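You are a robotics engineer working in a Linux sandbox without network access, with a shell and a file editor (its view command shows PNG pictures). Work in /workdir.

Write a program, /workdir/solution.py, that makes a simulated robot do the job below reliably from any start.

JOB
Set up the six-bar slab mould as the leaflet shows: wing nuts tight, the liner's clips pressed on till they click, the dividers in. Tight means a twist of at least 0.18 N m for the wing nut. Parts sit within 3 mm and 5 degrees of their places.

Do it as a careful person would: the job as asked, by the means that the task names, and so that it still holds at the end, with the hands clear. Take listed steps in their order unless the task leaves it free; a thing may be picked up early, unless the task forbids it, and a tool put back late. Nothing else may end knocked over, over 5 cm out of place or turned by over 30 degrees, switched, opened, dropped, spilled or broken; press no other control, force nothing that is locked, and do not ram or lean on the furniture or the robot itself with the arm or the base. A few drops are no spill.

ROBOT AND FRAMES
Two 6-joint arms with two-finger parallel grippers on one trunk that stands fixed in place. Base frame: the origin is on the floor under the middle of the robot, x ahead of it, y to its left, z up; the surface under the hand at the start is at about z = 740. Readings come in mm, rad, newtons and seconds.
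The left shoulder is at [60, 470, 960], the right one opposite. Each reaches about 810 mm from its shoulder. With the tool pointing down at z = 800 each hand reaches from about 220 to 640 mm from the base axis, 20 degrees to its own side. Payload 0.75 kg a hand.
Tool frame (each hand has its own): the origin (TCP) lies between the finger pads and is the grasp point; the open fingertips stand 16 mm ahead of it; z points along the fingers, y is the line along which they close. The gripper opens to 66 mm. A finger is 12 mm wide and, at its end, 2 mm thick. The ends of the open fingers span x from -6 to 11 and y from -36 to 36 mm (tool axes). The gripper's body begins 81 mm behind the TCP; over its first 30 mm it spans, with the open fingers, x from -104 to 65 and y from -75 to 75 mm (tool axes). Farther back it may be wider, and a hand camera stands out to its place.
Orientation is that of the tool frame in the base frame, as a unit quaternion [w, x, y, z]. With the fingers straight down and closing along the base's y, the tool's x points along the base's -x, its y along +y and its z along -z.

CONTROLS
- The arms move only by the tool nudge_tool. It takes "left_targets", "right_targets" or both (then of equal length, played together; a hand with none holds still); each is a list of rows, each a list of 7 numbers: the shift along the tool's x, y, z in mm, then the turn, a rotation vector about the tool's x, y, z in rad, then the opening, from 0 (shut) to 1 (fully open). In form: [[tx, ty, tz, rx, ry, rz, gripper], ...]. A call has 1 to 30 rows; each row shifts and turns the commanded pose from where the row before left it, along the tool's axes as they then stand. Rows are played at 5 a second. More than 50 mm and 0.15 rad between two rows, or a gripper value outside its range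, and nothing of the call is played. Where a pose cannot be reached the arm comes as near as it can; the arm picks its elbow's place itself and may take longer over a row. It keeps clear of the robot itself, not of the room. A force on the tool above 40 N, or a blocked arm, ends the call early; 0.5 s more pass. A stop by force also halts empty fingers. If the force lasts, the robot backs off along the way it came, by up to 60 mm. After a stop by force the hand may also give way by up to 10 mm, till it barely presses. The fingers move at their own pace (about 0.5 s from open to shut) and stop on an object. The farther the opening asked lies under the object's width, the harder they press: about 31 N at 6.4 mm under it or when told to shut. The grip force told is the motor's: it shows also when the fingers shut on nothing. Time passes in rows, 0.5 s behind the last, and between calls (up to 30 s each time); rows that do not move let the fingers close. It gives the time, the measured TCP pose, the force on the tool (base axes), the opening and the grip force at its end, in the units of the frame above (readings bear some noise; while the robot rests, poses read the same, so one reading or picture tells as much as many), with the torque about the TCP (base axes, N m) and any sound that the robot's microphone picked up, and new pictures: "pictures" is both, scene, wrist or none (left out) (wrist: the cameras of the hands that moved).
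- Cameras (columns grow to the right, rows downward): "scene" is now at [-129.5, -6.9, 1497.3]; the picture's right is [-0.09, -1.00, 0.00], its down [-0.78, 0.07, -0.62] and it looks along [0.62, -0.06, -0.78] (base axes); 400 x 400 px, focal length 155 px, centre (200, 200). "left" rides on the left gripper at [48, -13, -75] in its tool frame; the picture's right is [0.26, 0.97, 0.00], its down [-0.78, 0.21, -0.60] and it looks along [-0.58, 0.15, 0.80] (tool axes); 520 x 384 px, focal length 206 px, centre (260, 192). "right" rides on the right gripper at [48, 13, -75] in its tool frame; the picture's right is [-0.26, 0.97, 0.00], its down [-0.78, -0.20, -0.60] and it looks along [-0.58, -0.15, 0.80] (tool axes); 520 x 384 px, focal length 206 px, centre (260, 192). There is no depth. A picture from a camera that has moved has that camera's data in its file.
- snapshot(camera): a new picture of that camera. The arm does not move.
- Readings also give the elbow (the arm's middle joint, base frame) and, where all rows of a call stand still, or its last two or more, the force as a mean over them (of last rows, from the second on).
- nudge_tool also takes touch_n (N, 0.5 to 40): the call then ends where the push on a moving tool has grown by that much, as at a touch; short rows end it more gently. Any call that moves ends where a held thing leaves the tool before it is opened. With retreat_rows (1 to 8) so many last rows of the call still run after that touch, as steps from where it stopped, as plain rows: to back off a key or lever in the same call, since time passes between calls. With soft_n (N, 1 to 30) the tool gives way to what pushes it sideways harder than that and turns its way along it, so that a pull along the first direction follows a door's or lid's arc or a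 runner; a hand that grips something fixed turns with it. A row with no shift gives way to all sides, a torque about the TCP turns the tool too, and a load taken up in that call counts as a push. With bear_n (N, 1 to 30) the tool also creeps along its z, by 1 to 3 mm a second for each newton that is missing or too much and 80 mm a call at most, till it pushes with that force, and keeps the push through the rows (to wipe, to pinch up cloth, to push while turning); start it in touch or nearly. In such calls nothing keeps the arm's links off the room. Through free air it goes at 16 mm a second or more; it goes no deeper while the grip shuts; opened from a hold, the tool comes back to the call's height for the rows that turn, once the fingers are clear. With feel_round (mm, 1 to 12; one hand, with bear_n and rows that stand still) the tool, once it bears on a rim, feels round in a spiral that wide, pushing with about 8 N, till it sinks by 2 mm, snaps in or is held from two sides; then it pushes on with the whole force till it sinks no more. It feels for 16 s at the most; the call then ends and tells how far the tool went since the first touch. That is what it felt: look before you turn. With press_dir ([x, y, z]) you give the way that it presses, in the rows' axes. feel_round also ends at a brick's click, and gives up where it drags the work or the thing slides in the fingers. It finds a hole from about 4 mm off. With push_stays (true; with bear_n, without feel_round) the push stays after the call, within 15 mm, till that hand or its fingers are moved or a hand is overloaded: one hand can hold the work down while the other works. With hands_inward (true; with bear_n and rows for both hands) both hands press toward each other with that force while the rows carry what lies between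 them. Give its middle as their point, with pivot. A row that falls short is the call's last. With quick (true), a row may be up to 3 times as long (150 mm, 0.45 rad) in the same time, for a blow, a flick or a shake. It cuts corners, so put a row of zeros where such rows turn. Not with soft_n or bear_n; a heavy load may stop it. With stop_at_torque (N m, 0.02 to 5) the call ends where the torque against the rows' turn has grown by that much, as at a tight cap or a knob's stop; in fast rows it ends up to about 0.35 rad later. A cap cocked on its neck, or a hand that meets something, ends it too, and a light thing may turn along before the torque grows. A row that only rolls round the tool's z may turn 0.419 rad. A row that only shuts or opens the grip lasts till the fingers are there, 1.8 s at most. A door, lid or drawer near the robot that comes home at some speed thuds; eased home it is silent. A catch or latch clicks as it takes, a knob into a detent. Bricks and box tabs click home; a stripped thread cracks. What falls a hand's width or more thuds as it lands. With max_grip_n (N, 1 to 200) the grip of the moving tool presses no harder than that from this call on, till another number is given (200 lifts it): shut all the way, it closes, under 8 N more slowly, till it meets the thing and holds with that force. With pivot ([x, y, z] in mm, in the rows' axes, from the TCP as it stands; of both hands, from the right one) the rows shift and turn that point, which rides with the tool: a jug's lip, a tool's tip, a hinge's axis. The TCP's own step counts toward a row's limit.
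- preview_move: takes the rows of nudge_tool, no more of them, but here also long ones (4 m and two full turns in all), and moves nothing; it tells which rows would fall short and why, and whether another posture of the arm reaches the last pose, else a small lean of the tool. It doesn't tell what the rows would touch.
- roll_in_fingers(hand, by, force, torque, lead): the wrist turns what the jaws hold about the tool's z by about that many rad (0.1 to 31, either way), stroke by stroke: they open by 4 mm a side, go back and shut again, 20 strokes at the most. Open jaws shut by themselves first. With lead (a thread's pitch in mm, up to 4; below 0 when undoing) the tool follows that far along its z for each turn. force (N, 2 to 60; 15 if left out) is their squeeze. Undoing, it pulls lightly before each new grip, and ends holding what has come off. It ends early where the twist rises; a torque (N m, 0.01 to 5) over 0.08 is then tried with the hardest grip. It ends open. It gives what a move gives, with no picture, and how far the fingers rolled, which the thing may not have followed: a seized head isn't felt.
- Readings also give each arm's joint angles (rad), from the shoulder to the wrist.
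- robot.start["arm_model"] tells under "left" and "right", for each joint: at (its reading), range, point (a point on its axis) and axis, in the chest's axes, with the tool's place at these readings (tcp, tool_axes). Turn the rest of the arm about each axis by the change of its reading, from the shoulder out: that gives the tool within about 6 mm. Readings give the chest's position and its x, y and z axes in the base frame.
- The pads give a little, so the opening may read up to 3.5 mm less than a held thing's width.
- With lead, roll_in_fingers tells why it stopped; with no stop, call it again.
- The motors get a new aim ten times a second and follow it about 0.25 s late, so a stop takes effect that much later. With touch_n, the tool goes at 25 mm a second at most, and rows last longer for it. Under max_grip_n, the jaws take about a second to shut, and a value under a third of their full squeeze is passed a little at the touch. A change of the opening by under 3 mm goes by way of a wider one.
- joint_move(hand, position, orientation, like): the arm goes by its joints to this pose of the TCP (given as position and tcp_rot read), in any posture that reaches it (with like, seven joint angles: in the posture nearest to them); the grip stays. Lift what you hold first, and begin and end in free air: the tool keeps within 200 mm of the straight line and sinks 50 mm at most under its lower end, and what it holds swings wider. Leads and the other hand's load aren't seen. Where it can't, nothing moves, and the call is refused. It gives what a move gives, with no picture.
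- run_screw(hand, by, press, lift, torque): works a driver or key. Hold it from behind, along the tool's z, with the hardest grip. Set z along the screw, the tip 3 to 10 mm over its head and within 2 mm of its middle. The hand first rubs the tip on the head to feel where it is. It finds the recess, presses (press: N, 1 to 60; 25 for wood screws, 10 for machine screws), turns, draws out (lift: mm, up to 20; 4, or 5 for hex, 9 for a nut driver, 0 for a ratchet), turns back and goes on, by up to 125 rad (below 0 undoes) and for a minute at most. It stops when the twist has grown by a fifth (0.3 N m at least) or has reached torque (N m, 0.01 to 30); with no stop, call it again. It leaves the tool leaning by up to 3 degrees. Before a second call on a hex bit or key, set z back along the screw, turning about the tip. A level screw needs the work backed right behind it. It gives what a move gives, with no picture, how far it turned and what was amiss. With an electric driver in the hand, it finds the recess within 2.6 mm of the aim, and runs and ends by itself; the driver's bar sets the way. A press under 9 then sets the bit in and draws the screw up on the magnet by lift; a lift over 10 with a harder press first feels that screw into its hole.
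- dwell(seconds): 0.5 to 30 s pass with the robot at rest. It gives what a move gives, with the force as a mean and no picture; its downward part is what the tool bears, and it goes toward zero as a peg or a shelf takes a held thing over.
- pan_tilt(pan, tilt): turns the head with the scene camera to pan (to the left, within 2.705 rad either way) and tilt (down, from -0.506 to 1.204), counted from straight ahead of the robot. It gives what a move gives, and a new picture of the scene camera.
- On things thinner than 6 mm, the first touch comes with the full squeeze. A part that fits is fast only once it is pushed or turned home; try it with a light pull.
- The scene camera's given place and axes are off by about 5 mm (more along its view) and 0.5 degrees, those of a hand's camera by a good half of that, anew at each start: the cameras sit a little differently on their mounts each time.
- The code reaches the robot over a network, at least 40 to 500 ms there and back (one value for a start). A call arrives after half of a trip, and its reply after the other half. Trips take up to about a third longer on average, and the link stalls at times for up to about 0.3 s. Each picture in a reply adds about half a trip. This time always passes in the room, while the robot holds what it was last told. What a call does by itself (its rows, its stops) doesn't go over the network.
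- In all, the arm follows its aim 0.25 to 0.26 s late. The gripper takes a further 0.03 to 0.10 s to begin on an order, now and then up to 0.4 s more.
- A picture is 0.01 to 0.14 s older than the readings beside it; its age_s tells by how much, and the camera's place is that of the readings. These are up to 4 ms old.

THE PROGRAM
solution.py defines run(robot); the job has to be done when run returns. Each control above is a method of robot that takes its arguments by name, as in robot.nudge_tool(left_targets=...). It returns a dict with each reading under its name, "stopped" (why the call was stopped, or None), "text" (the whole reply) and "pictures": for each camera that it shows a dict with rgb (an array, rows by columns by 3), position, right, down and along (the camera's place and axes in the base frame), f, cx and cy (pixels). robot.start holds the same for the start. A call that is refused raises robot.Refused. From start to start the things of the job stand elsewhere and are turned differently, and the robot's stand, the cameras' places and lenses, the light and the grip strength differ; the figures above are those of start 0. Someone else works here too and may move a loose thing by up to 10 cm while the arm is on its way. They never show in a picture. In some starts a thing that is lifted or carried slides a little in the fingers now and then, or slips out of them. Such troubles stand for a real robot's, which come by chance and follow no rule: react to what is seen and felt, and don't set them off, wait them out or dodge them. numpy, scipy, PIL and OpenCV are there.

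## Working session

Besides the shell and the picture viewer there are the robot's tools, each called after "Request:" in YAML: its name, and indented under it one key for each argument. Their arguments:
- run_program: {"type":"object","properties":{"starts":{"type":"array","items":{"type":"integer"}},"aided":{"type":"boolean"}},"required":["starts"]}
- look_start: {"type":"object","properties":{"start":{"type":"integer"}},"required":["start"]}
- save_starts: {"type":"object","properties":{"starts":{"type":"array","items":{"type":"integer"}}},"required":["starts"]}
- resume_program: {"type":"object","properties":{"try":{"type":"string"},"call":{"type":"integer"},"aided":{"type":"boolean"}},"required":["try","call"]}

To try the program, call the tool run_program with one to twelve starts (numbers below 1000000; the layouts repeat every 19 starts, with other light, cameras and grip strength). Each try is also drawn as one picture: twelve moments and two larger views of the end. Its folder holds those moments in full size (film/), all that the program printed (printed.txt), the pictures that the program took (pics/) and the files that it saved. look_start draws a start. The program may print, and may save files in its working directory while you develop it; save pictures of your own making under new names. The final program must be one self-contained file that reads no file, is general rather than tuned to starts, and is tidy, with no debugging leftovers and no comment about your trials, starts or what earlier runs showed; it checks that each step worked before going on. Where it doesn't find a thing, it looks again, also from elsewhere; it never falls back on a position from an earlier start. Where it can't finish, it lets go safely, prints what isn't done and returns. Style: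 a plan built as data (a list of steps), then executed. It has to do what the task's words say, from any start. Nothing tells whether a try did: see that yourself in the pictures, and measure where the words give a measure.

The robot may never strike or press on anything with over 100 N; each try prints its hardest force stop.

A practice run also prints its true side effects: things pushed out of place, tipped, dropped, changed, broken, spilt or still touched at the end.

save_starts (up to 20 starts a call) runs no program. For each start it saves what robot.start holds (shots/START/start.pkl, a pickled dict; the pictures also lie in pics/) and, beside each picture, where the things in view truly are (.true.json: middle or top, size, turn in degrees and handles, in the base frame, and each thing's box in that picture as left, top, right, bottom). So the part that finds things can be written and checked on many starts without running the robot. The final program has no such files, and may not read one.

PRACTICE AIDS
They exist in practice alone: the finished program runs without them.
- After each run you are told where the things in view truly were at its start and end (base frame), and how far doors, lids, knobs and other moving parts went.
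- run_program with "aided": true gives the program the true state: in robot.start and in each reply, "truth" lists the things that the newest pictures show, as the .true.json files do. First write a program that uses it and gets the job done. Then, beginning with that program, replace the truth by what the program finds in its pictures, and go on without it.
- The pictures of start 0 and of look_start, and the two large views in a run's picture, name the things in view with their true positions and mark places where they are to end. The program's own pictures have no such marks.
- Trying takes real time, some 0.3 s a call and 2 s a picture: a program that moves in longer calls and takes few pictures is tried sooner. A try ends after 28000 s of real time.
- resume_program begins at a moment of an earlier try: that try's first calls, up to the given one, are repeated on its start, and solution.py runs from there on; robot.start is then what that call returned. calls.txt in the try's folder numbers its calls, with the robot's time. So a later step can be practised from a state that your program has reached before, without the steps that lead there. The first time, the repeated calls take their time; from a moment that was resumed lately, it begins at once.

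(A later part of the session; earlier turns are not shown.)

```bash
cd /workdir && sed -n 331,620p src/i_skills.py
```

```text
                return
            self.stir(arm, step.entry - dip, 2.0)
            if self.depth(arm, watcher) < step.entry - dip / 2:
                return
        raise Trouble('the %s does not go in' % step.kind.name)

    def height_of(self, part, arm):
        """How far a part that was left in its seat stands proud of it, as a hand sees it; infinite if it is not there."""
        self.world.put(part, self.mould() @ part.goal, about_middle(part.kind, self.mould() @ part.goal, SETTLING))
        part.slack = about_middle(part.kind, part.pose, SLID if part.kind is CLIP else JAMMED)
        sightings = part.sightings
        if arm:
            self.look(arm)
        if part.sightings == sightings:
            self.circle(part.middle, (200, 250), 35, 2)
        note('left at', self.misfit(part)[[0, 3]], part.misses, truth_of(ROBOT, part.kind, part.middle))
        part.slack = None
        return np.inf if part.sightings == sightings else np.abs(self.misfit(part)[:, 2]).max()

    def press_down(self, part, force):
        """Presses on the higher end of a part with the tips of shut fingers; returns the arm."""
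        shape, goal = part.kind.shape, self.mould() @ part.goal
        top = goal[2, 3] + LINER_FLOOR if part.kind is LINER else apply(goal, shape.points)[:, 2].max()
        spot = settled(goal, top) @ shift(np.clip(20 * part.pose[2, 0], -0.5, 0.5) * shape.high[0])
        move = Planner(self.world, part).press(spot)
        if move is None:
            raise Trouble('no hand can press on the %s' % part.kind.name)
        arm, proud = move.arm, max(self.misfit(part)[:, 2].max(), 0)
        self.go_near(arm, move.tool, shift(z=proud + 25 + 55 * (part.kind is LINER)) @ move.tool, grip=0, look=True)
        self.glide(arm, [shift(z=proud + 3) @ move.tool, move.tool], step=5)
        self.play(arm, [arm.solve(move.tool, arm.joints)[0]] * 3, push=np.linspace(0, force, 4)[1:], rest=2)
        self.glide(arm, [shift(z=12) @ move.tool, shift(z=40 + 40 * (part.kind is LINER)) @ move.tool])
        self.play(arm, [None], grip=FULL_OPENING)
        return arm

    def leave(self, part, arm):
        """Lets a part go in its seat, and presses on it till it is all the way down and, if it is a clip, has clicked."""
        if part.holder:
            self.release(arm, SETTLING)
        for force in (12, 22, 32, None):
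            proud = self.height_of(part, arm)
            if np.isinf(proud):
                self.world.lose(part)
                raise Trouble('the %s is not in its place' % part.kind.name)
            if self.clicked if part.kind is CLIP else proud < 2.2:
                self.world.put(part, self.mould() @ part.goal, about_middle(part.kind, part.pose, SEATED))
                part.seated, self.clicked = True, False
                self.world.jolt()
                return part
            if force:
                arm = self.press_down(part, force)
        part.refusals += 1
        raise Trouble('the %s does not go all the way down' % part.kind.name)

    def in_seat(self, step):
        """The part that is in the seat of this step without being home, if there is one and pressing may yet help."""
        leeway, patience = ((5, 25), 2) if step.kind is CLIP else (5, 1)
        for part, goal in product(self.loose(step), self.seat_of(step).goals[:len(step.kind.twins)]):
            misfit = apply(part.pose, part.kind.shape.points) - apply(goal, part.kind.shape.points)
            if not part.holder and part.refusals < patience and (np.abs(misfit[:, :2]) < leeway).all() and (
                    misfit[:, 2].min() < step.entry - 6):
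                part.goal = inverse(self.mould()) @ goal
                return part
        return None

    def insert(self, step):
        self.guide = next((part for part in self.world.parts if part.seated and part.kind is step.guide), self.base)
        part = self.in_seat(step)
        if part:
            return self.leave(part, None)
        move = self.bring(step)
        self.enter(step, move)
        self.glide(move.arm, [self.over_goal(move.arm, move.early - 1)], step=8, rest=1)
        note('down', self.misfit(move.arm.held)[[0, 3]])
        return self.leave(move.arm.held, move.arm)

    def clip_on(self, step):
        self.guide, seat = self.base, self.seat_of(step)
        clip = self.in_seat(step)
        if clip and self.clicked:
            return self.leave(clip, None)
        if clip:
            move = self.take_hold(clip, seat)
        else:
            move = self.bring(step)
            clip = move.arm.held
            self.enter(step, move)
        self.snap_on(move.arm)
        clip.goal = min((inverse(self.mould()) @ goal for goal in seat.goals[:2]), key=lambda goal: np.abs(goal - clip.goal).sum())
        return self.leave(clip, move.arm)

    def take_hold(self, clip, seat):
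        """Grasps a clip that is on the wall already."""
        moves = Planner(self.world, clip, self.shunned).placings(seat, self.world.arms, grasps_of(CLIP))
        moves = cheapest([move for move in moves if move.pose[1, 0] * clip.pose[1, 0] > 0])
        if not moves:
            clip.refusals += 1
            raise Trouble('no hand can take hold of the clip')
        grasp = Grasp(inverse(self.mould() @ clip.goal) @ moves[0].tool, moves[0].grasp.width, 0)
        self.close_on(clip, Move(moves[0].arm, grasp, clip.pose, 0))
        return moves[0]

    def snap_on(self, arm):
        """Presses the held clip down; till it clicks it is slid to and fro along the wall, and pressed again."""
        def offset():
            return (arm.held.middle - apply(self.mould() @ arm.held.goal, CLIP.shape.centre))[1]
        for force in (9, 16):
            if not self.clicked:
                self.glide(arm, [self.over_goal(arm, 0)], step=4, push=force, rest=2)
                note('press', force, offset(), self.misfit(arm.held)[[0, 3]], self.clicked, truth_of(ROBOT, CLIP, arm.held.middle))
        askew = arm.held.goal[2, 2] < 0.998  # so it cannot click before it is let go
        for target in [(0, 1.5, -1.5)[arm.held.refusals % 3]] if askew else -np.sign(offset()) * np.array([3, -3, 5.5, -5.5, 0]):
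            side, lead = np.sign(target - offset()), 2.5
            while not self.clicked and side * (target - offset()) > 0.7 and lead < 14:
                before = offset()
                self.glide(arm, [shift(y=before + side * lead) @ self.over_goal(arm, 0)], rest=1)
                self.play(arm, [arm.joints], push=14, rest=2)
                lead += 2 * (side * (offset() - before) < 1)
                note('slide', float(target), lead, offset(), self.clicked, truth_of(ROBOT, CLIP, arm.held.middle))

    def on_stud(self, step):
        """The nut that sits on the stud of this step already, if one does."""
        for nut in self.loose(step):
            x, y, height = apply(inverse(self.mould()), nut.pose[:3, 3]) - step.place[:3]
            if not nut.holder and np.hypot(x, y) < 2.5 and height < step.entry + 1 and nut.pose[2, 2] > 0.98:
                nut.goal, nut.seated = shift(*step.place[:3]), True
                return nut
        return None

    def start_nut(self, step):
        """Turns a nut on the tip of its stud, till a light pull shows that the thread has caught."""
        self.guide = self.base
        nut = self.on_stud(step)
        if nut:
            return nut
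        move = self.bring(step)
        arm, nut, watcher = move.arm, move.arm.held, None
        self.approach(step, move)
        first, last = (nut.goal @ turn(2, s * START_TWIST) for s in BOTH)
        for attempt in range(5):
            if attempt == 1:
                watcher = self.second_eye(step, move)
            nut.goal = first
            self.align(arm, step.entry + 3, watcher, 0.9)
            self.glide(arm, [self.over_goal(arm, step.entry - 1)], step=2, rest=1)
            nut.goal = last
            self.glide(arm, [self.over_goal(arm, step.entry - 1)], push=6, rest=1)
            pressed = nut.middle[2]
            self.glide(arm, [self.over_goal(arm, step.entry + 5)], step=2, push=-2.5, rest=1)
            note('pull', nut.middle[2] - pressed, pressed, self.misfit(nut).mean(0))
            if nut.middle[2] - pressed < 4 and norm(self.misfit(nut).mean(0)[:2]) < 3:
                self.glide(arm, [self.over_goal(arm, step.entry - 1)], step=4)
                self.release(arm, ON_STUD)
                nut.place, nut.seated = shift(z=step.entry - 2) @ self.mould() @ nut.goal, True
                return nut
            self.world.loosen(nut, in_part_axes(SLIPPED, nut.place))
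        raise Trouble('the thread of the wing nut does not catch')

    def fork(self, arm, seat, lean, height, back=0.0):
        """The posture with the open fingers to both sides of the hub of a nut that is `height` above its seat."""
        away = seat - arm.base[:3, 3]
        tips, wings = max(height + 5, 3.5 + 12.7 * np.sin(lean)), height + 11
        tool = (frame(None, seat + wings * Z) @ turn(2, np.arctan2(away[1], away[0])) @ turn(1, np.pi - lean)
                @ shift(z=(wings - tips) / np.cos(lean) - 16 - back))
        return arm.solve(tool)

    def see_nut(self, nut, views):
        """Finds by sight how a nut sits on its stud; returns its pose."""
        for _ in range(2):
            seat, others = self.mould() @ nut.goal, self.world.things([nut])
            fits = [fit_shape(views, NUT.shape, shift(z=height) @ seat @ turn(2, yaw * DEGREE), spread((1, 1, 2), (1, 1, 12)), others)
                    for yaw in range(0, 180, 30) for height in (1, 5)]
            fit = max(filter(None, fits), key=lambda fit: fit.share, default=None)
            note('nut', fit and fit.share * 100, fit and fit.count, fit and fit.pose[:3, 3] - seat[:3, 3], fit and heading(fit.pose) / DEGREE, truth_of(ROBOT, NUT, nut.middle))
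            if fit and fit.share > 0.6:
                return fit.pose
            views = self.circle(nut.middle, (130, 170), 35, 2)
        self.world.lose(nut)
        raise Trouble('the wing nut does not show on its stud')

    def wring(self, arm, posture):
        """Rolls the wrist on in small steps while the twist is high; tells whether it has become that of a tight nut."""
        start = arm.side * arm.joints[5] / DEGREE
        for step in range(1, 9):
            with suppress(Trouble):  # the wings prise at the fingers, which can pass for a grip being lost
                self.play(arm, rolled(arm, posture, [start - 6 * step]), rest=2)
            note('wring', arm.twist * 100, arm.joints[5] / DEGREE)
            if abs(arm.twist) > TIGHT or step > 2 and abs(arm.twist) < 0.2:
                break
        return abs(arm.twist) > TIGHT

    def stroke(self, arm, posture, step):
        """Rolls the wrist to the end of a stroke, unless the nut becomes tight on the way; tells whether it did."""
        for _ in range(5):
            if arm.aim is None:
                with suppress(Trouble):
                    self.sync(arm, np.r_[posture[:5], arm.joints[5]])
                continue
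            met = self.roll(arm, arm.side * STROKE_END * DEGREE, step, 0.3)
            note('roll', arm.twist * 100, met, arm.joints[5] / DEGREE, arm.tool()[:3, 3] - arm.tool(posture)[:3, 3])
            if (met or abs(arm.twist) > 0.25) and self.wring(arm, posture):
                return True
            if arm.side * arm.joints[5] < (STROKE_END + 15) * DEGREE:
                return False
        raise Trouble('the wing nut does not turn freely')

    def run_down(self, arm, nut, lean):
        """Turns a nut by half turns, with the fingers as a fork round its hub, till it is tight."""
        seat, back = apply(self.mould(), nut.goal[:3, 3]), []
        high = self.fork(arm, seat, lean, 6, FORK_LIFT)[0]
        begin = min(range(-60, 120, 3), key=lambda roll: abs(np.sin(heading(arm.tool(rolled(arm, high, [roll])[0])) - heading(nut.pose))))
        self.travel(arm, rolled(arm, high, [begin])[0], grip=FORK_GAP)
        for _ in range(int((nut.pose[2, 3] - seat[2]) / HALF_PITCH) + 7):
            height = nut.pose[2, 3] - seat[2]
            low, middle, high = (self.fork(arm, seat, lean, height, lift)[0] for lift in (0, FORK_LIFT / 2, FORK_LIFT))
            down, path = rolled(arm, low, [begin]), back + rolled(arm, middle, [begin])
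            for lead_in in (path, []):
                self.play(arm, lead_in + down + [None, None] + down, grip=FORK_GAP)
                before = (arm.tool() - arm.tool(low))[:3, 3]
                note('stroke', float(height), before, seat - apply(self.mould(), nut.goal[:3, 3]))
                if before[2] > 7:
                    raise Trouble('the fingers do not get round the wing nut')
                arm.trim(down[0])
                if norm(before) < 3:
                    break
            arm.grip = 14.5 + 5.5 * np.sin(lean)
            tight = self.stroke(arm, low, 0.41 if height > 1.2 else 0.2)
            after = (arm.tool() - arm.tool(low))[:3, 3]
            if norm(after[:2]) > 7:
                raise Trouble('the fingers have strayed from the wing nut')
            if tight:
                return
            free = arm.side * arm.joints[5] / DEGREE + FORK_PLAY
            back = rolled(arm, low, (free - FORK_PLAY / 2, free)) + rolled(arm, middle, [free]) + rolled(
                arm, high, np.linspace(free, free + 180, 9))
            begin = free + 180
            seat[:2] += 0.12 * (before + after)[:2]  # the nut swings the soft hand round its true axis
            nut.place = shift(z=-min(height, HALF_PITCH)) @ nut.place
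        raise Trouble('the wing nut does not come down')

    def tighten(self, step):
        self.guide, seat = self.base, apply(self.base.pose, step.place[:3])
        nut = min((part for part in self.world.parts if part.kind is NUT and part.seated), key=lambda part: norm(part.middle - seat))
        arm, lean = min(product(self.world.arms, np.arange(0, 40, 2) * DEGREE),
                        key=lambda choice: self.fork(choice[0], seat, choice[1], 3)[1] + (choice[1] / (14 * DEGREE)) ** 2)
        above, level = self.fork(arm, seat, lean, 6, FORK_LIFT + 10)[0], nut.pose[2, 3]
        note('fork', arm.name, lean / DEGREE)
        view = self.travel(arm, np.r_[above[:5], 0], grip=FULL_OPENING, look=True)
        self.world.put(nut, settled(self.see_nut(nut, [view]), level), ON_STUD)
        self.run_down(arm, nut, lean)
        self.let_go(arm, FORK_GAP + 10)
        self.world.jolt()
        pose = self.see_nut(nut, self.circle(nut.middle, (130, 170), 60, 1))
        self.world.put(nut, settled(pose, np.clip(pose[2, 3], seat[2], seat[2] + 6)), ON_STUD)
        if pose[2, 3] > seat[2] + 3:
            raise Trouble('the wing nut is not down yet')
        return nut

    def review(self, _):
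        """Looks at the finished mould: every part has to show in its place."""
        sightings = {part: part.sightings for part in self.world.parts if part.seated}
        self.circle(self.base.middle, (230, 280), 25, 3)
        for part, before in sightings.items():
            if part.sightings == before:
                self.circle(part.middle, (140, 180), 35, 3)
            note('review', part.kind.name, part.sightings - before, np.abs(self.misfit(part)).max(0), part.misses, truth_of(ROBOT, part.kind, part.middle))
            if part.sightings == before and part is not self.base:
                self.world.lose(part)
                raise Trouble('the %s does not show in its place' % part.kind.name)
            if part.kind is CLIP and self.clicks < STOCK[CLIP]:
                self.press_down(part, 22)
                self.clicked = False
        if self.clicks < STOCK[CLIP]:
            raise Trouble('a clip has come off')
```

```bash
cd /workdir && cat lg.sh && sh lg.sh 043_start38 '^$' 200 | head -120
```

```text
for d in runs/$1*; do echo $d; sed 's/stops so far: [0-9]*, the hardest at [0-9]* N *|* *//; s/; the commanded pose is now.*//' $d/log.txt | grep -v 'found\|wring\|^      play\|!! [0-9]* [a-z_]* *$' | sed 's/np.float64//g; s/array//g; s/\(\.[0-9]\)[0-9]\{5,\}/\1/g' | grep -v "${2:-zzzz}" | cut -c1-${3:-150}; done
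runs/043_start38
STEP find the parts [0 0s cpu 1]
STEP put on the far long wall [24 75s cpu 25]
  [27 111s] second look long wall 2
  [31 122s] took long wall [ 0. -0.] left w 18 17.5 True lean 0.2 [ 0.2 -0.3 0. ]
  [37 138s] took long wall [0. 0.] right w 18 17.5 True lean 45.2 [ 0.2 -1.7 0.4]
  [40 141s] approach right early 0.0 lean 45.0 cost 0.3
  [41 147s] jump right long wall 57.9 188 71.1 210 [ -5.17 0.43 -10.84 -0. 0.08 0. ]
  [42 151s] jump left long wall 24.2 187 85.1 174 [ 3.64 -1.26 10.84 -0.01 -0.08 -0.01]
  [42 151s] watcher True
  [43 153s] jump right long wall 58.2 185 73.3 201 [ -4.84 1.06 -10.92 0.01 0.08 0.01]
  [44 153s] jump left long wall 15.5 243 92.8 182 [ 3.41 -0.49 9.85 -0. -0.08 -0. ]
  [44 153s] align [ 0.1 0.5 -1.5] [0.7 0.6 1.9] 0
  [47 157s] jump left long wall 21.2 242 71.7 243 [ 3.69 -0.79 9.48 -0.01 -0.07 -0. ]
  [47 157s] depth [[ 1.5 -0.5 64.6] [ 1.5 -0.5 63.4]] 0
  [48 162s] down [[ 1. -0.2 -0.4] [ 0.2 -0.2 -0.5]]
  [52 166s] left at [[2. 0.4 3. ] [1.3 0.4 2.4]] 0 (([113.,   0.,  45.]), 90.0, 0)
  [59 182s] left at [[-0.5 0.5 0.2] [-0.7 0.5 1. ]] 0 (([113.,   0.,  45.]), 90.0, 0)
STEP put on the near long wall [59 182s cpu 42]
  [63 195s] took long wall [1. 0.] left w 18 17.5 True lean 0.8 [ 0.5 0.8 -0.1]
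  [69 213s] took long wall [ 0. -0.] right w 18 17.5 True lean 29.9 [ 2.1 -1.2 -0.9]
  [72 216s] approach right early 0.0 lean 30.0 cost 0.1
  [74 225s] watcher True
  [80 232s] align [-0.4 0.3 -0.1] [0.7 0.3 0.3] 0
  [83 236s] jump left long wall 59.7 159 88.1 161 [ 1.35 1.5 -4.99 0.01 -0. -0.01]
  [83 236s] depth [[ 1.2 -0.6 63. ] [ 0.7 -0.6 64.6]] 0
  [84 240s] down [[ 0.4 -0.8 -0.7] [ 1.1 -0.8 -0.9]]
  [88 245s] left at [[ 2. 0.9 -0. ] [ 2.5 0.9 -0.3]] 0 (([-34.,   1.,  45.]), -90.0, 0)
STEP put in the right end wall [88 245s cpu 55]
  [92 260s] took end wall [1. 0.] left w 12 11.6 True lean 15.3 [-0.8 -0.7 -0.4]
  [103 289s] took end wall [0. 0.] right w 12 11.6 True lean 0.2 [0.4 0.4 0.5]
  [104 291s] approach right early 0.0 lean 0.5 cost 0.0
  [106 297s] align [-0.7 0.4 -0.3] [0.7 0.6 0.3] 0
  [108 299s] depth [[-0.3 0.1 55.7] [-0.3 -0.2 54.8]] 0
  [109 303s] down [[ 7.5 1.1 31.4] [ 7.6 1.9 26.5]]
  [115 315s] left at [[-0.1 0.1 0. ] [-0.1 0.1 0. ]] 3 (([ 34., -58.,  55.]), -153.0, 90)
TROUBLE put in the right end wall: the end wall is not in its place
STEP put in the right end wall [121 346s cpu 101]
  [122 370s] jump left end wall 49.2 245 68.1 269 [-2.17 -2.24 2.03 -0.03 0.01 0.01]
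  [126 377s] took end wall [1. 0.] left w 12 11.6 True lean 15.8 [0.9 0.6 0.6]
  [137 405s] took end wall [0. 0.] right w 12 11.6 True lean 0.6 [-0.6 -0.3 -0.2]
  [138 406s] approach right early 0.0 lean 0.8 cost 0.0
  [142 416s] align [ 2.7 -1.2 -0.5] [2.7 1.4 1. ] 3
  [144 419s] depth [[ 1.9 -1.7 57.8] [ 1.9 -1.4 57.4]] 4
  [145 423s] down [[10.5 -0.3 33.5] [10.6 -0.5 28.1]]
  [151 436s] left at [[-0.1 0. 0. ] [-0.1 0. 0. ]] 3 (([ 37., -76.,  53.]), -150.0, 37)
TROUBLE put in the right end wall: the end wall is not in its place
STEP put in the right end wall [157 469s cpu 155]
TROUBLE put in the right end wall: no end wall can be brought to its place
STEP put in the right end wall [179 573s cpu 179]
TROUBLE put in the right end wall: no end wall can be brought to its place
STEP put in the right end wall [201 668s cpu 194]
GIVEN UP put in the right end wall
STEP put in the left end wall [203 683s cpu 194]
TROUBLE put in the left end wall: no end wall can be brought to its place
STEP put in the left end wall [225 753s cpu 213]
TROUBLE put in the left end wall: no end wall can be brought to its place
STEP put in the left end wall [247 843s cpu 232]
TROUBLE put in the left end wall: no end wall can be brought to its place
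STEP put in the left end wall [269 935s cpu 250]
TROUBLE put in the left end wall: no end wall can be brought to its place
STEP put in the left end wall [291 1025s cpu 270]
GIVEN UP put in the left end wall
STEP start the near left wing nut [293 1044s cpu 270]
  [295 1055s] inspect (88.5, ([-83., 461.,   0.]), (87.0), (1.0)) (([-83., 461.,   0.]), -94.0, 0)
  [299 1063s] took wing nut [1. 1.] left w 12.6 11.9 True lean 11.0 [-0.9 -0.3 -0.2]
  [300 1065s] approach left early 0.0 lean 10.7 cost 0.0
  [302 1071s] align [-0.6 0.1 0.4] [0.6 0.2 0.4] 0
  [305 1077s] pull 3.2 92.7 [-0.1 -0. 11. ]
STEP tighten the near left wing nut [309 1082s cpu 276]
  [309 1082s] fork left 2.0
  [310 1084s] nut 91.2 122 [ 0.8 -0.2 4.7] -65.4 (([-33., 128.,  91.]), 114.0, 0)
  [312 1088s] stroke 6.0 [-0.1 0.1 -1.9] [0. 0. 0.]
  [313 1090s] roll -3.9 False -112.3 [-1.6 -0.8 -2.1]
  [314 1094s] stroke 5.5 [-1. -0.6 0.6] [-0.2 -0.1 0. ]
  [315 1097s] roll -6.1 False -111.9 [-1.6 -0.9 0.2]
  [316 1102s] stroke 5.0 [-0.7 -0.2 1.6] [-0.5 -0.2 0. ]
  [317 1105s] roll -7.0 False -112.5 [-0.9 0.1 0.8]
  [318 1110s] stroke 4.5 [ 0.3 -1.5 0.4] [-0.7 -0.3 0. ]
  [319 1112s] roll -6.5 False -112.1 [-1. -0.7 -0.4]
  [320 1117s] stroke 4.0 [ 0.5 -0.2 0.2] [-0.8 -0.5 0. ]
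  [321 1120s] roll -7.0 False -112.0 [-0.9 -0.5 -0.2]
  [322 1124s] stroke 3.5 [ 0.5 -0.6 -0.5] [-0.8 -0.6 0. ]
  [323 1127s] roll -7.2 False -111.9 [-0.5 0.1 0.3]
  [324 1131s] stroke 3.0 [-1.2 1.2 0. ] [-0.8 -0.7 0. ]
  [325 1135s] roll -9.1 False -112.5 [-0.3 0.4 2. ]
  [326 1139s] stroke 2.5 [ 0.4 0.1 -2.7] [-1. -0.5 0. ]
  [327 1142s] roll -10.1 False -112.5 [-0.2 -0.1 1.8]
  [328 1147s] stroke 2.0 [-0.4 0.5 1.2] [-1. -0.5 0. ]
  [329 1150s] roll -8.1 False -112.0 [-0.5 -0.5 1.4]
  [330 1154s] stroke 1.5 [ 0.2 -0.7 2.5] [-1.1 -0.5 0. ]
  [331 1158s] roll -6.9 False -112.4 [0.6 0.8 0.5]
  [332 1162s] stroke 1.0 [0.9 0.7 0.6] [-1. -0.5 0. ]
  [333 1167s] roll -8.1 False -112.2 [-0.4 -0.2 0.2]
  [334 1171s] stroke 0.5 [-0. 0.6 -0.3] [-1. -0.4 0. ]
  [335 1176s] roll -10.0 False -112.0 [ 0.1 -0.2 1. ]
  [336 1181s] stroke 0.0 [ 0.7 -0.6 -0.9] [-0.9 -0.4 0. ]
   !! 337 nudge_tool stopped in row 16 (left hand): the torque grew by the amount asked
  [337 1185s] roll -4.0 True -60.1 [ 0.1 0.2 -0.3]
  [342 1193s] nut 90.1 117 [0.4 0.3 0.2] 114.4 (([-33., 129.,  86.]), 113.0, 0)
STEP start the near right wing nut [342 1193s cpu 277]
  [344 1201s] inspect (82.6, ([-188.,  437.,   -1.]), (29.0), (1.0)) (([-187.,  436.,    0.]), 29.0, 0)
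  [348 1212s] took wing nut [1. 1.] left w 12.6 11.9 True lean 9.0 [-0.7 -0.2 -1.5]
  [356 1233s] inspect (88.5, ([-130.,   71.,    9.]), (-90.0), (1.0)) (([-130.,   71.,    9.]), 90.0, 0)
  [361 1248s] took wing nut [1. 1.] right w 12.6 11.9 True lean 1.1 [-0.4 0.2 -1.4]
  [362 1250s] approach right early 0.0 lean 0.2 cost 0.0
  [366 1259s] align [1.7 1.3 2.1] [1.7 1.4 2.3] 0
  [369 1266s] pull 1.2 90.9 [-1.5 0.5 7.1]
STEP tighten the near right wing nut [373 1271s cpu 288]
  [373 1271s] fork right 0.0
  [374 1274s] nut 82.8 141 [-0.6 -0.4 6.9] -34.8 (([ -35., -127.,   92.]), -35.0, 0)
  [376 1279s] stroke 6.0 [-0.1 -0.1 2.1] [0. 0. 0.]
  [377 1282s] roll -6.3 False 112.4 [-0.3 -2.2 3. ]
  [378 1286s] stroke 5.5 [-0.6 -1.2 -1.8] [-0. -0.3 0. ]
  [379 1289s] roll -6.9 False 112.3 [-0.6 -1.5 -1.5]
  [380 1293s] stroke 5.0 [-0.4 0.2 0.5] [-0.2 -0.6 0. ]
  [381 1296s] roll -10.0 False 112.3 [-0.2 -1.1 0.1]
  [382 1300s] stroke 4.5 [-0.4 -0.5 0.5] [-0.3 -0.7 0. ]
  [384 1304s] roll -4.9 False 112.7 [-0.6 -0.7 -1.2]
  [385 1309s] stroke 4.0 [-1. -0.1 -0.2] [-0.4 -0.9 0. ]
```

```bash
cd /workdir && sh lg.sh 043_start45 '^$' 200 | head -100
```

```text
runs/043_start45
STEP find the parts [0 0s cpu 1]
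TROUBLE find the parts: the hand cameras do not find the board
STEP find the parts [24 71s cpu 8]
TROUBLE find the parts: the hand cameras do not find the board
STEP find the parts [46 138s cpu 12]
TROUBLE find the parts: the hand cameras do not find the board
STEP find the parts [68 204s cpu 15]
TROUBLE find the parts: the hand cameras do not find the board
STEP find the parts [90 269s cpu 18]
GIVEN UP find the parts
STEP put on the far long wall [92 273s cpu 18]
TROUBLE put on the far long wall: the hand cameras do not find the board
STEP put on the far long wall [114 336s cpu 22]
TROUBLE put on the far long wall: the hand cameras do not find the board
STEP put on the far long wall [136 400s cpu 25]
TROUBLE put on the far long wall: the hand cameras do not find the board
STEP put on the far long wall [158 465s cpu 28]
TROUBLE put on the far long wall: the hand cameras do not find the board
STEP put on the far long wall [180 530s cpu 31]
GIVEN UP put on the far long wall
STEP put on the near long wall [182 534s cpu 31]
TROUBLE put on the near long wall: no long wall can be brought to its place
STEP put on the near long wall [204 596s cpu 190]
TROUBLE put on the near long wall: no long wall can be brought to its place
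STEP put on the near long wall [226 692s cpu 302]
TROUBLE put on the near long wall: no long wall can be brought to its place
STEP put on the near long wall [248 788s cpu 402]
  [252 826s] took long wall [4. 0.] left w 18 17.8 True lean 15.7 [-0.1 -1.1 0. ]
  [253 828s] approach left early 0.0 lean 15.1 cost 0.0
  [256 840s] jump right long wall 11.9 116 87.7 114 [10.23 2.74 9. 0.01 0.03 0. ]
  [256 840s] watcher True
  [257 842s] jump left long wall 45.8 162 72.0 170 [-6.03 -0.3 -8.26 -0. -0.02 -0. ]
  [258 842s] jump right long wall 5.5 163 87.6 165 [5.58 0.91 7.76 0.01 0.01 0. ]
  [259 844s] jump left long wall 47.6 159 76.2 172 [-5.98 -0.7 -7.58 -0.01 -0.01 -0. ]
  [260 844s] jump right long wall 4.5 165 87.5 161 [5.75 0.58 7.05 0.01 0.01 0. ]
  [261 846s] jump left long wall 48.3 157 75.4 168 [-5.79 -0.66 -7.03 -0.01 -0.01 -0. ]
  [262 846s] jump right long wall 4.3 167 84.0 161 [5.63 0.63 6.89 0.01 0.01 0. ]
  [262 846s] align [0.5 1.3 0.2] [1.4 1.4 0.5] 0
  [265 849s] jump right long wall 30.8 161 89.1 161 [0.77 0.55 6.19 0.01 0.01 0. ]
  [265 849s] depth [[ 0.8 1. 75.8] [ 0.8 1.6 56.2]] 0
  [268 856s] depth [[ 0.8 -0. 77.9] [ 0.4 1.1 52.3]] 0
  [274 864s] align [-1. 0.4 0.6] [1. 0.4 0.8] 0
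  [277 867s] depth [[ 0.2 0.4 71.6] [ 1.2 0.6 60.8]] 0
  [280 874s] depth [[-1. 0.9 75.6] [ 0.1 1.6 56.2]] 0
  [284 879s] align [-1. 0.4 -0.6] [1. 0.4 1.1] 0
  [287 882s] depth [[ 0.3 -0.8 73.4] [ 0.6 -0.6 62.6]] 0
  [290 889s] depth [[ 1.4 1.5 78.7] [ 1.2 2.6 52.6]] 0
  [294 893s] align [-0.3 -0.3 0.3] [0.7 0.4 0.7] 0
  [297 896s] depth [[ 0.4 -0.7 72.9] [ 1.4 -0.5 63.9]] 0
  [300 903s] jump right long wall 76.8 145 91.4 145 [-0.49 0.24 0.55 0. 0.02 -0. ]
  [300 903s] depth [[ 1.3 -1. 75.3] [-0.8 -0.6 59.5]] 0
  [301 906s] jump left long wall 52.4 72 74.0 81 [-2.67 -0.25 -0.49 -0. 0.05 0.01]
  [302 906s] jump right long wall 17.9 144 83.0 142 [ 2.71 0.23 0.3 0. -0.05 -0. ]
  [306 911s] align [-0.3 -0.5 0.5] [0.5 0.5 1.1] 0
  [309 914s] depth [[ 1.8 -1.9 70.6] [ 0.6 -1.9 69.4]] 0
  [311 921s] jump left long wall 62.3 59 86.5 120 [-2.02 -0.89 -1.37 -0.02 0.03 -0.01]
  [312 921s] jump right long wall 34.1 147 89.8 148 [ 0.85 0.46 1.12 0.01 -0.02 0. ]
  [312 921s] depth [[ 3.4 -2. 70.5] [ 0.1 -2. 69.6]] 0
TROUBLE put on the near long wall: the long wall does not go in
   !! 317 nudge_tool stopped in row 7 (left hand): the force on the tool passed its limit at 41 N (the readings are from after the stop)
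STEP put on the near long wall [317 939s cpu 433]
GIVEN UP put on the near long wall
   !! 320 nudge_tool stopped in row 7 (left hand): the force on the tool passed its limit at 43 N (the readings are from after the stop)
STEP put in the right end wall [321 945s cpu 433]
  [321 945s] approach left early 10.0 lean 48.7 cost 1.8
  [325 954s] align [ 0.9 -0.8 4.4] [1. 1.1 5.4] 5
  [327 957s] depth [[-1.3 0.2 51.7] [-1.3 -0.3 50.6]] 6
  [328 960s] down [[ 0.5 1.1 10.8] [ 0.5 0.3 10.9]]
  [332 964s] left at [[ -0.7 9.9 1.6] [ -1.5 -12.8 -4.7]] 0 (([ 25., -32.,  45.]), -5.0, 0)
  [340 983s] jump right long wall 21.7 188 65.2 175 [ -5.59 -1.3 -11.64 0.02 0.1 -0.02]
  [341 986s] left at [[ -4.8 1.9 3. ] [ -6.2 -2.6 -26.2]] 0 (([ 26., -32.,  45.]), -5.0, 0)
  [347 995s] jump right long wall 22.5 188 69.9 184 [ -4.02 2.51 -11.57 0.08 0.08 -0.04]
  [347 995s] left at [[ -3.7 8.5 -0.7] [ -4.7 -3.2 -23.5]] 0 (([ 26., -32.,  45.]), -5.0, 0)
  [354 1009s] jump right long wall 28.1 197 83.4 186 [ -3.36 -0.36 -12.18 0. 0.07 -0.03]
  [355 1013s] left at [[ -3.2 6. -2.4] [ -4. -4.5 -21.2]] 0 (([ 26., -32.,  45.]), -5.0, 0)
TROUBLE put in the right end wall: the long wall does not go all the way down
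STEP put in the right end wall [355 1013s cpu 444]
TROUBLE put in the right end wall: no end wall can be brought to its place
STEP put in the right end wall [377 1080s cpu 497]
TROUBLE put in the right end wall: no end wall can be brought to its place
STEP put in the right end wall [399 1175s cpu 531]
  [403 1213s] took end wall [0. 0.] left w 12 11.9 True lean 44.9 [0.4 0.6 0. ]
  [404 1214s] approach left early 15.0 lean 46.1 cost 1.4
  [409 1226s] align [0.8 0.6 0.6] [0.8 0.8 1. ] 0
  [411 1228s] depth [[ 0.4 -0.6 54.8] [ 0.4 -0.8 54.1]] 0
  [412 1231s] down [[ 8.2 -11. 54.9] [ 8.5 -9. 47. ]]
  [417 1239s] jump left end wall 38.4 144 71.9 187 [-2.75 0.44 3.87 0.02 0.08 -0.02]
  [418 1242s] jump left end wall 24.6 202 65.3 167 [ 0.65 -1.46 -4.59 -0.04 -0.01 -0. ]
  [418 1242s] left at [[ 2.5 -0.7 3.9] [ 2.8 2.2 -5.3]] 0 (([ 45., -40., 107.]), 0.0, 0)
  [426 1258s] jump left end wall 56.0 167 81.0 180 [-1.72 -1.15 3.27 -0.01 0.04 0.01]
  [426 1258s] left at [[ 3.4 -1.7 10.6] [ 3.9 2.7 0.1]] 0 (([42., 63., 21.]), 3.0, 90)
  [435 1281s] left at [[-0.6 -0.9 -5.9] [-0.6 -0.7 -4. ]] 0 (([42., 63., 21.]), 3.0, 90)
  [443 1296s] left at [[-0.4 -1.4 -5.8] [-0.4 -0.7 -3.9]] 0 (([42., 63., 21.]), 3.0, 90)
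TROUBLE put in the right end wall: the end wall does not go all the way down
STEP put in the right end wall [443 1296s cpu 544]
GIVEN UP put in the right end wall
STEP put in the left end wall [445 1300s cpu 545]
TROUBLE put in the left end wall: no end wall can be brought to its place
STEP put in the left end wall [467 1366s cpu 570]
```

```bash
cd /workdir && cat src/c_vision.py && cat ov.py vv.py dv.py && cat dev/harness.py && ls runs/043_start45 | head -20 && ls runs/043_start45/pics | head
```

```text
# ---------------------------------------------------------------- pictures and edges

RANDOM = np.random.default_rng(0)
MODEL_ERROR = 0.22  # mm
TOP_TONES, SIDE_TONES, HUE_SPREAD = (np.array(column, np.float32) for column in zip(*COLOURS.values()))
ROOM, STEEL, GREEN = (MATERIALS.index(name) for name in ('room', 'steel', 'green'))


def tones(rgb):
    """Brightness, redness and blueness, on a scale that a change of light only shifts."""
    red, green, blue = np.moveaxis(np.log(np.asarray(rgb, np.float32) + 12), -1, 0)
    return np.stack([(red + green + blue) / 3, 2.5 * (red - green), 2.5 * (blue - green)], -1)


def lookup(image, pixels, outside=None):
    border = dict(borderMode=cv2.BORDER_REPLICATE) if outside is None else dict(borderValue=outside)
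    return cv2.remap(image, np.ascontiguousarray(pixels, np.float32), None, cv2.INTER_LINEAR, **border)


class View:
    """A picture with the pose of its camera; `hidden` marks the pixels that show the robot."""

    def __init__(self, picture, camera):
        self.camera, self.focal = camera, picture['f']
        self.middle = np.array([picture['cx'], picture['cy']]) - 0.5
        self.rgb = cv2.GaussianBlur(picture['rgb'].astype(np.float32), (0, 0), 0.6)
        self.light = cv2.GaussianBlur((picture['rgb'].astype(np.float32) / 255) ** 2.2, (0, 0), 0.6)
        self.tones = tones(self.rgb)
        self.size = np.array(self.rgb.shape[1::-1])
        self.hidden = np.zeros(self.rgb.shape[:2], np.float32)
        self.depth = np.full(self.hidden.shape, 1e6, np.float32)

    def pixels(self, local):
        return local[..., :2] / np.maximum(local[..., 2:], 1.0) * self.focal + self.middle

    def project(self, points):
        return self.pixels(apply(inverse(self.camera), points))

    def backdrop(self, things):
        """What the known things put behind each pixel: its depth, its material and whether it faces up."""
        pixels = np.stack(np.meshgrid(*(np.arange(1.5, size, 4) for size in self.size)), -1)
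        depth, _, material, normal = cast(self.camera, things, (pixels.reshape(-1, 2) - self.middle) / self.focal)
        return [values.reshape(pixels.shape[:2]).repeat(4, 0).repeat(4, 1) for values in (depth, material, normal[:, 2] > 0.7)]

    def green_tint(self, things):
        """The camera's colour cast, from how the green board shows."""
        hues = (self.tones[(self.backdrop(things)[1] == GREEN) & (self.hidden == 0)] - TOP_TONES[GREEN]) * (0, 1, 1)
        hues = hues[norm(hues) < 0.35]
        return np.median(hues, 0) if len(hues) else np.zeros(3)

    def outline(self, clouds, grow=0):
        """The pixels within the outlines of convex clouds of points."""
        mask = np.zeros(self.hidden.shape, np.uint8)
        for cloud in clouds:
            local = apply(inverse(self.camera), cloud)
            ahead, behind = local[local[:, 2] >= 4], local[local[:, 2] < 4]
            if len(ahead):
                share = (ahead[:, None, 2:] - 4) / (ahead[:, None, 2:] - behind[:, 2:])
                cut = (ahead[:, None] + share * (behind - ahead[:, None])).reshape(-1, 3)
                cv2.fillConvexPoly(mask, cv2.convexHull(np.rint(self.pixels(np.vstack([ahead, cut]))).astype(np.int32)), 1)
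        return (cv2.dilate if grow > 0 else cv2.erode)(mask, np.ones((2 * abs(grow) + 1,) * 2)) > 0

    def hide(self, clouds):
        """Hides what is dark or grey within the outlines of these clouds."""
        level = self.rgb.max(2)
        dark = (level < 75) & self.outline(clouds, 5)
        sheen = (level < 130) & (self.rgb.min(2) > 0.88 * level) & self.outline(clouds)
        hidden = cv2.morphologyEx((dark | sheen).astype(np.uint8), cv2.MORPH_CLOSE, np.ones((5, 5)))
        self.hidden = cv2.dilate(hidden, np.ones((5, 5))).astype(np.float32)


def cast(camera, things, slopes):
    """Follows rays (x/z, y/z in the camera) into things, given as (shape, pose).

    Returns for each ray the depth, the thing's number, its material and the normal of the face that it hits."""
    planes, corners = [], []
    for shape, pose in things:
        local = inverse(pose) @ camera
        planes.append(shape.planes @ local)
        corners.append(apply(inverse(local), shape.corners))
    planes, corners = np.vstack(planes), np.vstack(corners)
    owner = np.concatenate([np.full(len(shape.solids), i) for i, (shape, _) in enumerate(things)])
    materials = np.concatenate([shape.materials for shape, _ in things])
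    flat = corners[..., :2] / np.maximum(corners[..., 2:], 1e-3)
    low, high = flat.min(1), flat.max(1)
    near = np.flatnonzero((corners[..., 2].max(1) > 0) & (low < slopes.max(0)).all(1) & (high > slopes.min(0)).all(1))
    ray, solid = np.nonzero(((slopes[:, None] > low[near]) & (slopes[:, None] < high[near])).all(2))
    solid = near[solid]
    faces = planes[solid]
    rate = faces[..., 0] * slopes[ray, :1] + faces[..., 1] * slopes[ray, 1:] + faces[..., 2]
    reach = -faces[..., 3] / np.where(np.abs(rate) < 1e-12, 1e-12, rate)
    entry = np.where(rate < 0, reach, -np.inf)
    face, entry = entry.argmax(1), entry.max(1)
    hits = np.flatnonzero((entry > 1) & (entry < np.where(rate >= 0, reach, np.inf).min(1)))
    hits = hits[np.argsort(-entry[hits])]
    depth, thing = np.full(len(slopes), 1e6), np.full(len(slopes), -1)
    material, normal = np.zeros(len(slopes), int), np.zeros((len(slopes), 3))
    depth[ray[hits]], thing[ray[hits]] = entry[hits], owner[solid[hits]]
    material[ray[hits]], normal[ray[hits]] = materials[solid[hits]], faces[hits, face[hits], :3] @ camera[:3, :3].T
    return depth, thing, material, normal


class Edges:
    """Points on the visible edges of one shape in one view, and what should show on either side of them."""

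    def __init__(self, view, shape, pose, others):
        self.view = view
        local = inverse(view.camera) @ pose
        points = apply(local, shape.dots)
        pixels = view.pixels(points)
        keep = np.flatnonzero((points[:, 2] > 15) & (pixels > 2).all(1) & (pixels < view.size - 3).all(1))
        along = 10 * (view.pixels(points[keep] + 0.1 * shape.steps[keep] @ local[:3, :3].T) - pixels[keep])
        gap = np.clip(norm(along).sum() / 900, 2.0, 6.0)
        spaced = np.diff(np.floor(np.cumsum(norm(along)) / gap + 0.5), prepend=0) > 0
        keep, across = keep[spaced], unit(along[spaced])[:, ::-1] * (-1, 1)
        self.count = 0
        if len(keep) < 6:
            return
        sides = np.vstack([pixels[keep] + offset * across for offset in (0.05, -0.05, 1.6, -1.6)])
        depth, thing, material, normal = (
            found.reshape(4, len(keep), *found.shape[1:])
            for found in cast(view.camera, [(shape, pose)] + others, (sides - view.middle) / view.focal))
        own = points[keep, 2]
        slack = 0.4 + 0.004 * own
        visible = (depth[:2].min(0) > own - slack) & ((thing[:2] == 0) & (np.abs(depth[:2] - own) < 4 * slack)).any(0)
        visible &= ((material[0] != material[1]) | ((normal[0] * normal[1]).sum(1) < 0.8)
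                    | (np.abs(depth[0] - depth[1]) > 4 * slack))
        keep, material, up = keep[visible], material[:, visible], np.clip(normal[:, visible, 2:], 0, 1)
        self.count, self.pixels, self.across = len(keep), pixels[keep], across[visible]
        expected = TOP_TONES[material] * up + SIDE_TONES[material] * (1 - up)
        self.expected, self.hue_spread = expected[2:], HUE_SPREAD[material[2:]]
        self.any_colour = np.isin(material[2:], (ROOM, STEEL)).any(0)
        self.plain = norm(self.expected[0] - self.expected[1]) < 0.25
        points = points[keep]
        self.blur = MODEL_ERROR * view.focal / points[:, 2]
        pull = self.across * view.focal / points[:, 2:]
        pull = np.c_[pull, -(pull * points[:, :2]).sum(1) / points[:, 2]] @ local[:3, :3]
        self.jacobian = np.c_[pull, np.cross(shape.dots[keep], pull)]

    def search(self, reach):
        """Looks across each edge, in half pixels: how well a step in colour fits there, and its exact offset."""
        offsets = np.arange(-reach - 3, reach + 3.01, 0.5)
        line = self.pixels[:, None] + self.across[:, None] * offsets[:, None]
        along = self.across[:, None, ::-1] * (1.2, -1.2)
        tone, light = (sum(lookup(image, line + k * along) for k in (-1, 0, 1)) / 3
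                     for image in (self.view.tones, self.view.light))
        step, sharpness = tone[:, 9:-3] - tone[:, 3:-9], norm(light[:, 7:-5] - light[:, 5:-7])
        contrast = self.expected[0] - self.expected[1]
        agreement = (unit(step) * unit(contrast)[:, None]).sum(2)
        agreement[self.any_colour | self.plain] = 0.8
        score = np.clip((agreement - 0.2) / 0.5, 0, 1) * norm(step) ** 2 / (norm(step) ** 2 + 0.12 ** 2)
        for side, expected, width in zip((tone[:, 10:-2], tone[:, 2:-10]), self.expected, self.hue_spread):
            width = width + 0.12 * norm(contrast[:, 1:])
            score *= 0.15 + 0.85 * np.exp(-0.125 * (norm(side[..., 1:] - expected[:, None, 1:]) / width[:, None]) ** 4)
        before, here, after = sharpness[:, :-2], sharpness[:, 1:-1], sharpness[:, 2:]
        peak = np.pad((here > before) & (here >= after), ((0, 0), (1, 1)))
        fine = np.pad(0.25 * (before - after) / np.minimum(before - 2 * here + after, -1e-9), ((0, 0), (1, 1)))
        hidden = lookup(self.view.hidden, line[:, 6:-6]) > 0.1
        return score * peak * ~hidden, offsets[6:-6] + np.clip(fine, -0.25, 0.25), hidden


@dataclass
class Fit:
    """A shape laid on pictures: its pose, what they tell about it, and the share of its edges that was found."""
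    pose: np.ndarray
    information: np.ndarray
    count: int
    share: float

    @property
    def merit(self):
        """The share, less what chance may add to it when there are few edges."""
        return self.share - 1.2 / np.sqrt(self.count + 1)


def rough_step(score, hidden, jacobian, prior, mean, doubt):
    """Draws poses and breeds the best ones: finds the right edges where many lie within `doubt` pixels."""
    middle, weight = score.shape[1] // 2, inverse(prior)
    seen = jacobian.T @ jacobian / len(jacobian)
    rows = np.arange(len(score))[::len(score) // 250 + 1]
    steps, brood, width = np.zeros((1, 6)), 700, doubt
    for sigma in np.geomspace(max(doubt / 3, 0.9), 0.8, 4):
        scatter = np.linalg.cholesky(inverse(weight * doubt / width / 1.5 + seen / (2 * width) ** 2))
        steps = np.vstack([steps, np.repeat(steps, brood, 0) + RANDOM.standard_normal((len(steps) * brood, 6)) @ scatter.T])
        near = ndimage.gaussian_filter1d(score[rows], 2 * sigma, axis=1, mode='constant') * 5 * sigma
        table = np.log(0.25 + np.where(hidden[rows], 0.3, np.minimum(near, 1)))
        table[:, [0, -1]] = np.log(0.3)
        columns = np.clip(np.rint(2 * steps @ jacobian[rows].T) + middle, 0, 2 * middle).astype(int)
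        merit = 0.3 * table[np.arange(len(rows)), columns].sum(1) - 0.5 * ((steps - mean) @ weight * (steps - mean)).sum(1)
        steps, brood, width = steps[np.argsort(-merit)[:20]], 25, 0.15 * sigma
    return steps[0]


def fit_shape(views, shape, believed, prior, others, start=None):
    """Moves a shape, within the prior covariance of its believed pose, until its edges lie on those of the views."""
    pose, weight, fit, doubt = believed if start is None else start, inverse(prior), None, None
    for _ in range(4):
        edges = [found for found in (Edges(view, shape, pose, others) for view in views) if found.count]
        if sum(found.count for found in edges) < 8:
            return None
        jacobian = np.vstack([found.jacobian for found in edges])
        doubt = doubt or np.sqrt(np.percentile((jacobian @ prior * jacobian).sum(1), 80))
        reach = int(np.clip(3.5 * doubt + 1, 3, 36))
        score, offset, hidden = map(np.vstack, zip(*(found.search(reach) for found in edges)))
        mean = to_vector(inverse(pose) @ believed)
        step = rough_step(score, hidden, jacobian, prior, mean, doubt) if doubt > 1 else np.zeros(6)
        blur, plain = (np.concatenate([getattr(found, name) for found in edges]) for name in ('blur', 'plain'))
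        for sigma in np.hypot.outer((1.3, 1.0, 0.8, 0.55, 0.55), blur):
            miss = offset - (jacobian @ step)[:, None]
            near = score * np.exp(-0.5 * (miss / sigma[:, None]) ** 2)
            found = near.sum(1)
            trust = found / (found + 0.15) / (3 * sigma ** 2)
            information = jacobian.T @ (jacobian * trust[:, None])
            pull = jacobian.T @ (trust * (near * miss).sum(1) / (found + 1e-9))
            step = step + np.linalg.solve(information + weight, pull + weight @ (mean - step))
        moved = jacobian @ step
        shown = ~hidden[np.arange(len(moved)), np.clip(np.rint(2 * moved) + 2 * reach, 0, 4 * reach).astype(int)]
        pose = pose @ from_vector(step)
        worth = shown * (1 - 0.5 * plain)
        fit = Fit(pose, information, int(shown.sum()), float(np.minimum(2 * found, 1) @ worth / max(worth.sum(), 1)))
        doubt = min(0.35 * np.abs(moved).max(), 0.6 * doubt)
        if np.abs(moved).max() < 2.5:
            break
    return fit


def best_fit(views, shape, believed, prior, others, tries):
    """The best of several fits that begin at different poses."""
    starts = [None] + [believed @ from_vector(step) for step in RANDOM.multivariate_normal(np.zeros(6), prior, tries - 1)]
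    fits = [fit_shape(views, shape, believed, prior, others, start) for start in starts]
    return max(filter(None, fits), key=lambda fit: fit.merit, default=None)
"""ov.py RUN cols scale calls... : montage of overlays (nearest call; suffix l/r picks a hand; p prefix = plain picture)"""
import sys,glob,os
from mont import mont
d=glob.glob('/workdir/runs/%s*'%sys.argv[1])[0]; out=[]
for a in sys.argv[4:]:
    F=sorted(glob.glob(d+'/o/*.jpg')); 
    if a[-1] in 'lr': F=[f for f in F if os.path.basename(f)[:-4].split('_')[1][0]==a[-1]]; a=a[:-1]
    out.append(min(F,key=lambda f:abs(int(os.path.basename(f).split('_')[0])-int(a))))
mont(out,'/workdir/v/m.png',int(sys.argv[2]),float(sys.argv[3]))
"""offline access to the views of a run"""
from dv import *
from PIL import Image
import json
KL=[BOARD, BASE, EMPTY_NEST, LONG_WALL, END_WALL, NUT, LINER, CLIP, LONG_DIVIDER, SHORT_DIVIDER]
def records(run):
    d=glob.glob('/workdir/runs/%s*'%run)[0]; f=open(d+'/views.pkl','rb'); R=[]
    try:
        while 1: R.append(pickle.load(f))
    except EOFError: pass
    P=sorted(glob.glob(d+'/pics/*.png'),key=lambda p:int(os.path.basename(p).split('_')[0])); P=[p for p in P if 'scene' not in p and int(os.path.basename(p).split('_')[0])>0]
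    assert len(P)>=len(R),(len(P),len(R))
    return [r+(p,) for r,p in zip(R,P)]
def mk(r):
    call,name,cam,f,tint,hid,parts,tool,op,p=r
    v=View(dict(rgb=np.array(Image.open(p).convert('RGB')),f=f,cx=260,cy=192),cam); v.tones-=tint; v.hidden=np.unpackbits(hid)[:384*520].reshape(384,520).astype(np.float32)
    return v,[(KL[k],T,h,g) for k,T,h,g in parts]
def at(R,call): return min(R,key=lambda r:abs(r[0]-call))
def crop(v,things,pt,rad,scale,gamma=1):
    c=v.project(pt[None])[0]; old=v.rgb; v.rgb=255*(old/255)**gamma; im=draw(v,things,scale,(c,rad),mask=False); raw=draw(v,[],scale,(c,rad),mask=False); v.rgb=old; return raw,im
def records(run):
    d=glob.glob('/workdir/runs/%s*'%run)[0]; f=open(d+'/views.pkl','rb'); R=[]
    try:
        while 1: R.append(pickle.load(f))
    except EOFError: pass
    P=sorted(glob.glob(d+'/pics/*.png'),key=lambda p:int(os.path.basename(p).split('_')[0])); P=[p for p in P if 'scene' not in p and int(os.path.basename(p).split('_')[0])>0]
    out=[];i=0
    for r in R:
        o=cv2.imread(d+'/o/%03d_%s.jpg'%(r[0],r[1]),cv2.IMREAD_REDUCED_GRAYSCALE_8)[::-1,::-1].astype(float)
        c=[(np.abs(cv2.resize(cv2.imread(P[j],0),o.shape[::-1],interpolation=cv2.INTER_AREA)-o).mean()+.3*(j-i),j) for j in range(i,min(i+(1 if len(P)-i==len(R)-len(out) else 3),len(P)))]
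        i=min(c)[1]; out.append(r+(P[i],)); i+=1
    return out
"""dev helpers for offline work"""
from prog import *
import os, prog, pickle, time, glob, sys
from mont import mont
np.set_printoptions(precision=2, suppress=True, linewidth=220)
BOARDS=[(482,-80),(532,-30),(482,20),(532,-30),(432,-30),(482,20),(482,20),(532,20),(482,20),(482,20),(532,20),(482,20),(432,-30),(482,20),(482,-30),(432,70),(482,-30),(482,-80),(482,20)]
exec(open('/workdir/dev/draw.py').read())
KINDS={'long wall':LONG_WALL,'end wall':END_WALL,'small liner':LINER,'long divider':LONG_DIVIDER,'short divider':SHORT_DIVIDER,'wing nut':NUT,'liner clip':CLIP}
def surveylog(s): return pickle.load(open(glob.glob(f'/workdir/runs/01[56]_start{s}/log.pkl')[0],'rb'))
def truths(s):
    try: return pickle.load(open('/workdir/truth.pkl','rb'))[s]
    except Exception: pass
    start,log,_=surveylog(s); T={}
    for r in [start]+[r for _,_,r in log]:
        for t in r.get('truth') or []:
            T[(t['name'],*np.round(np.array(t['centre'])/6))]=t
    out=[]
    for t in T.values():
        t=dict(t); t['c']=np.array(t['centre'])-[*BOARDS[s],749]
        if not any(o['name']==t['name'] and norm(o['c']-t['c'])<5 for o in out): out.append(t)
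    return out
def truepose(t): k=KINDS[t['name']]; return frame(None,t['c'])@turn(2,t['yaw']*DEGREE)@frame(None,-k.shape.centre)
def replay(s,each=None):
    start,log,aims=surveylog(s)
    w=World(start,find_board(start['pictures']['scene'])); w.add(BASE, shift(BASE_X), spread((0.7, 0.7, 0.05), (0.02, 0.02, 0.3))); V=[]
    if each: each(w)
    for name,kw,r in log:
        w.read(r)
        for a in w.arms:
            if a.name in (r.get('pictures') or {}):
                v=w.absorb(a,r['pictures'][a.name]); v.arm=a; v.joints=a.joints; v.raw=r['pictures'][a.name]['rgb']; V.append(v)
    return w,V
def mkview(raw,cam,f,tint,hid,name=None):
    v=View(dict(rgb=raw,f=f,cx=raw.shape[1]/2,cy=raw.shape[0]/2),cam); v.tones-=tint.astype(np.float32); v.hidden=np.unpackbits(hid).reshape(v.hidden.shape).astype(np.float32); v.name=name; return v
def views(s): return [mkview(*x) for x in pickle.load(open('/workdir/vs/%d.pkl'%s,'rb'))]
import pickle, time, os, sys, traceback
np.set_printoptions(precision=2, suppress=True, linewidth=220)
LOG = open("log.txt", "a", buffering=1)
import builtins
def say(*a): builtins.print(*a, file=LOG)
class Rec:
    """dev wrapper: counts calls, keeps replies"""
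    def __init__(s, robot, calls=0, keep=False):
        s._r = robot; s.start = robot.start; s.Refused = robot.Refused; s.calls = calls; s.keep = keep; s.log = []; s.last = robot.start
        s.truth = robot.start.get('truth'); s.lastname = None; s.info = {}; s.pics = 0; s.time = robot.start.get('time', 0)
    def __getattr__(s, name):
        f = getattr(s._r, name)
        def call(**kw):
            r = f(**kw); s.calls += 1; s.lastname = name; s.time = r.get('time', s.time); s.pics += len(r.get('pictures') or {})
            if 'left_position' in r: s.last = r; s.moved = s.calls
            if r.get('truth'): s.truth = r['truth']
            if s.keep: s.log.append((name, kw, r))
            L = [l for l in r.get('text', '').split('\n') if l.strip() and not l.startswith(('time:', 'left_', 'right_', 'chest', 'head pan', 'left joints allow', 'right joints allow', 'truth', 'picture', 'stops so far'))]
            if L and name != 'snapshot': say('   !!', s.calls, name, ' | '.join(L)[:400])
            return r
        return call
calls.txt
film
film.png
log.txt
o
pics
plays.pkl
printed.txt
solution.py
state_000.pkl
state_024.pkl
state_046.pkl
state_068.pkl
state_090.pkl
state_092.pkl
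state_114.pkl
state_136.pkl
state_158.pkl
state_180.pkl
state_182.pkl
000_left.json
000_left.png
000_right.json
000_right.png
000_scene.json
000_scene.png
005_left.json
005_left.png
006_left.json
006_left.png
```

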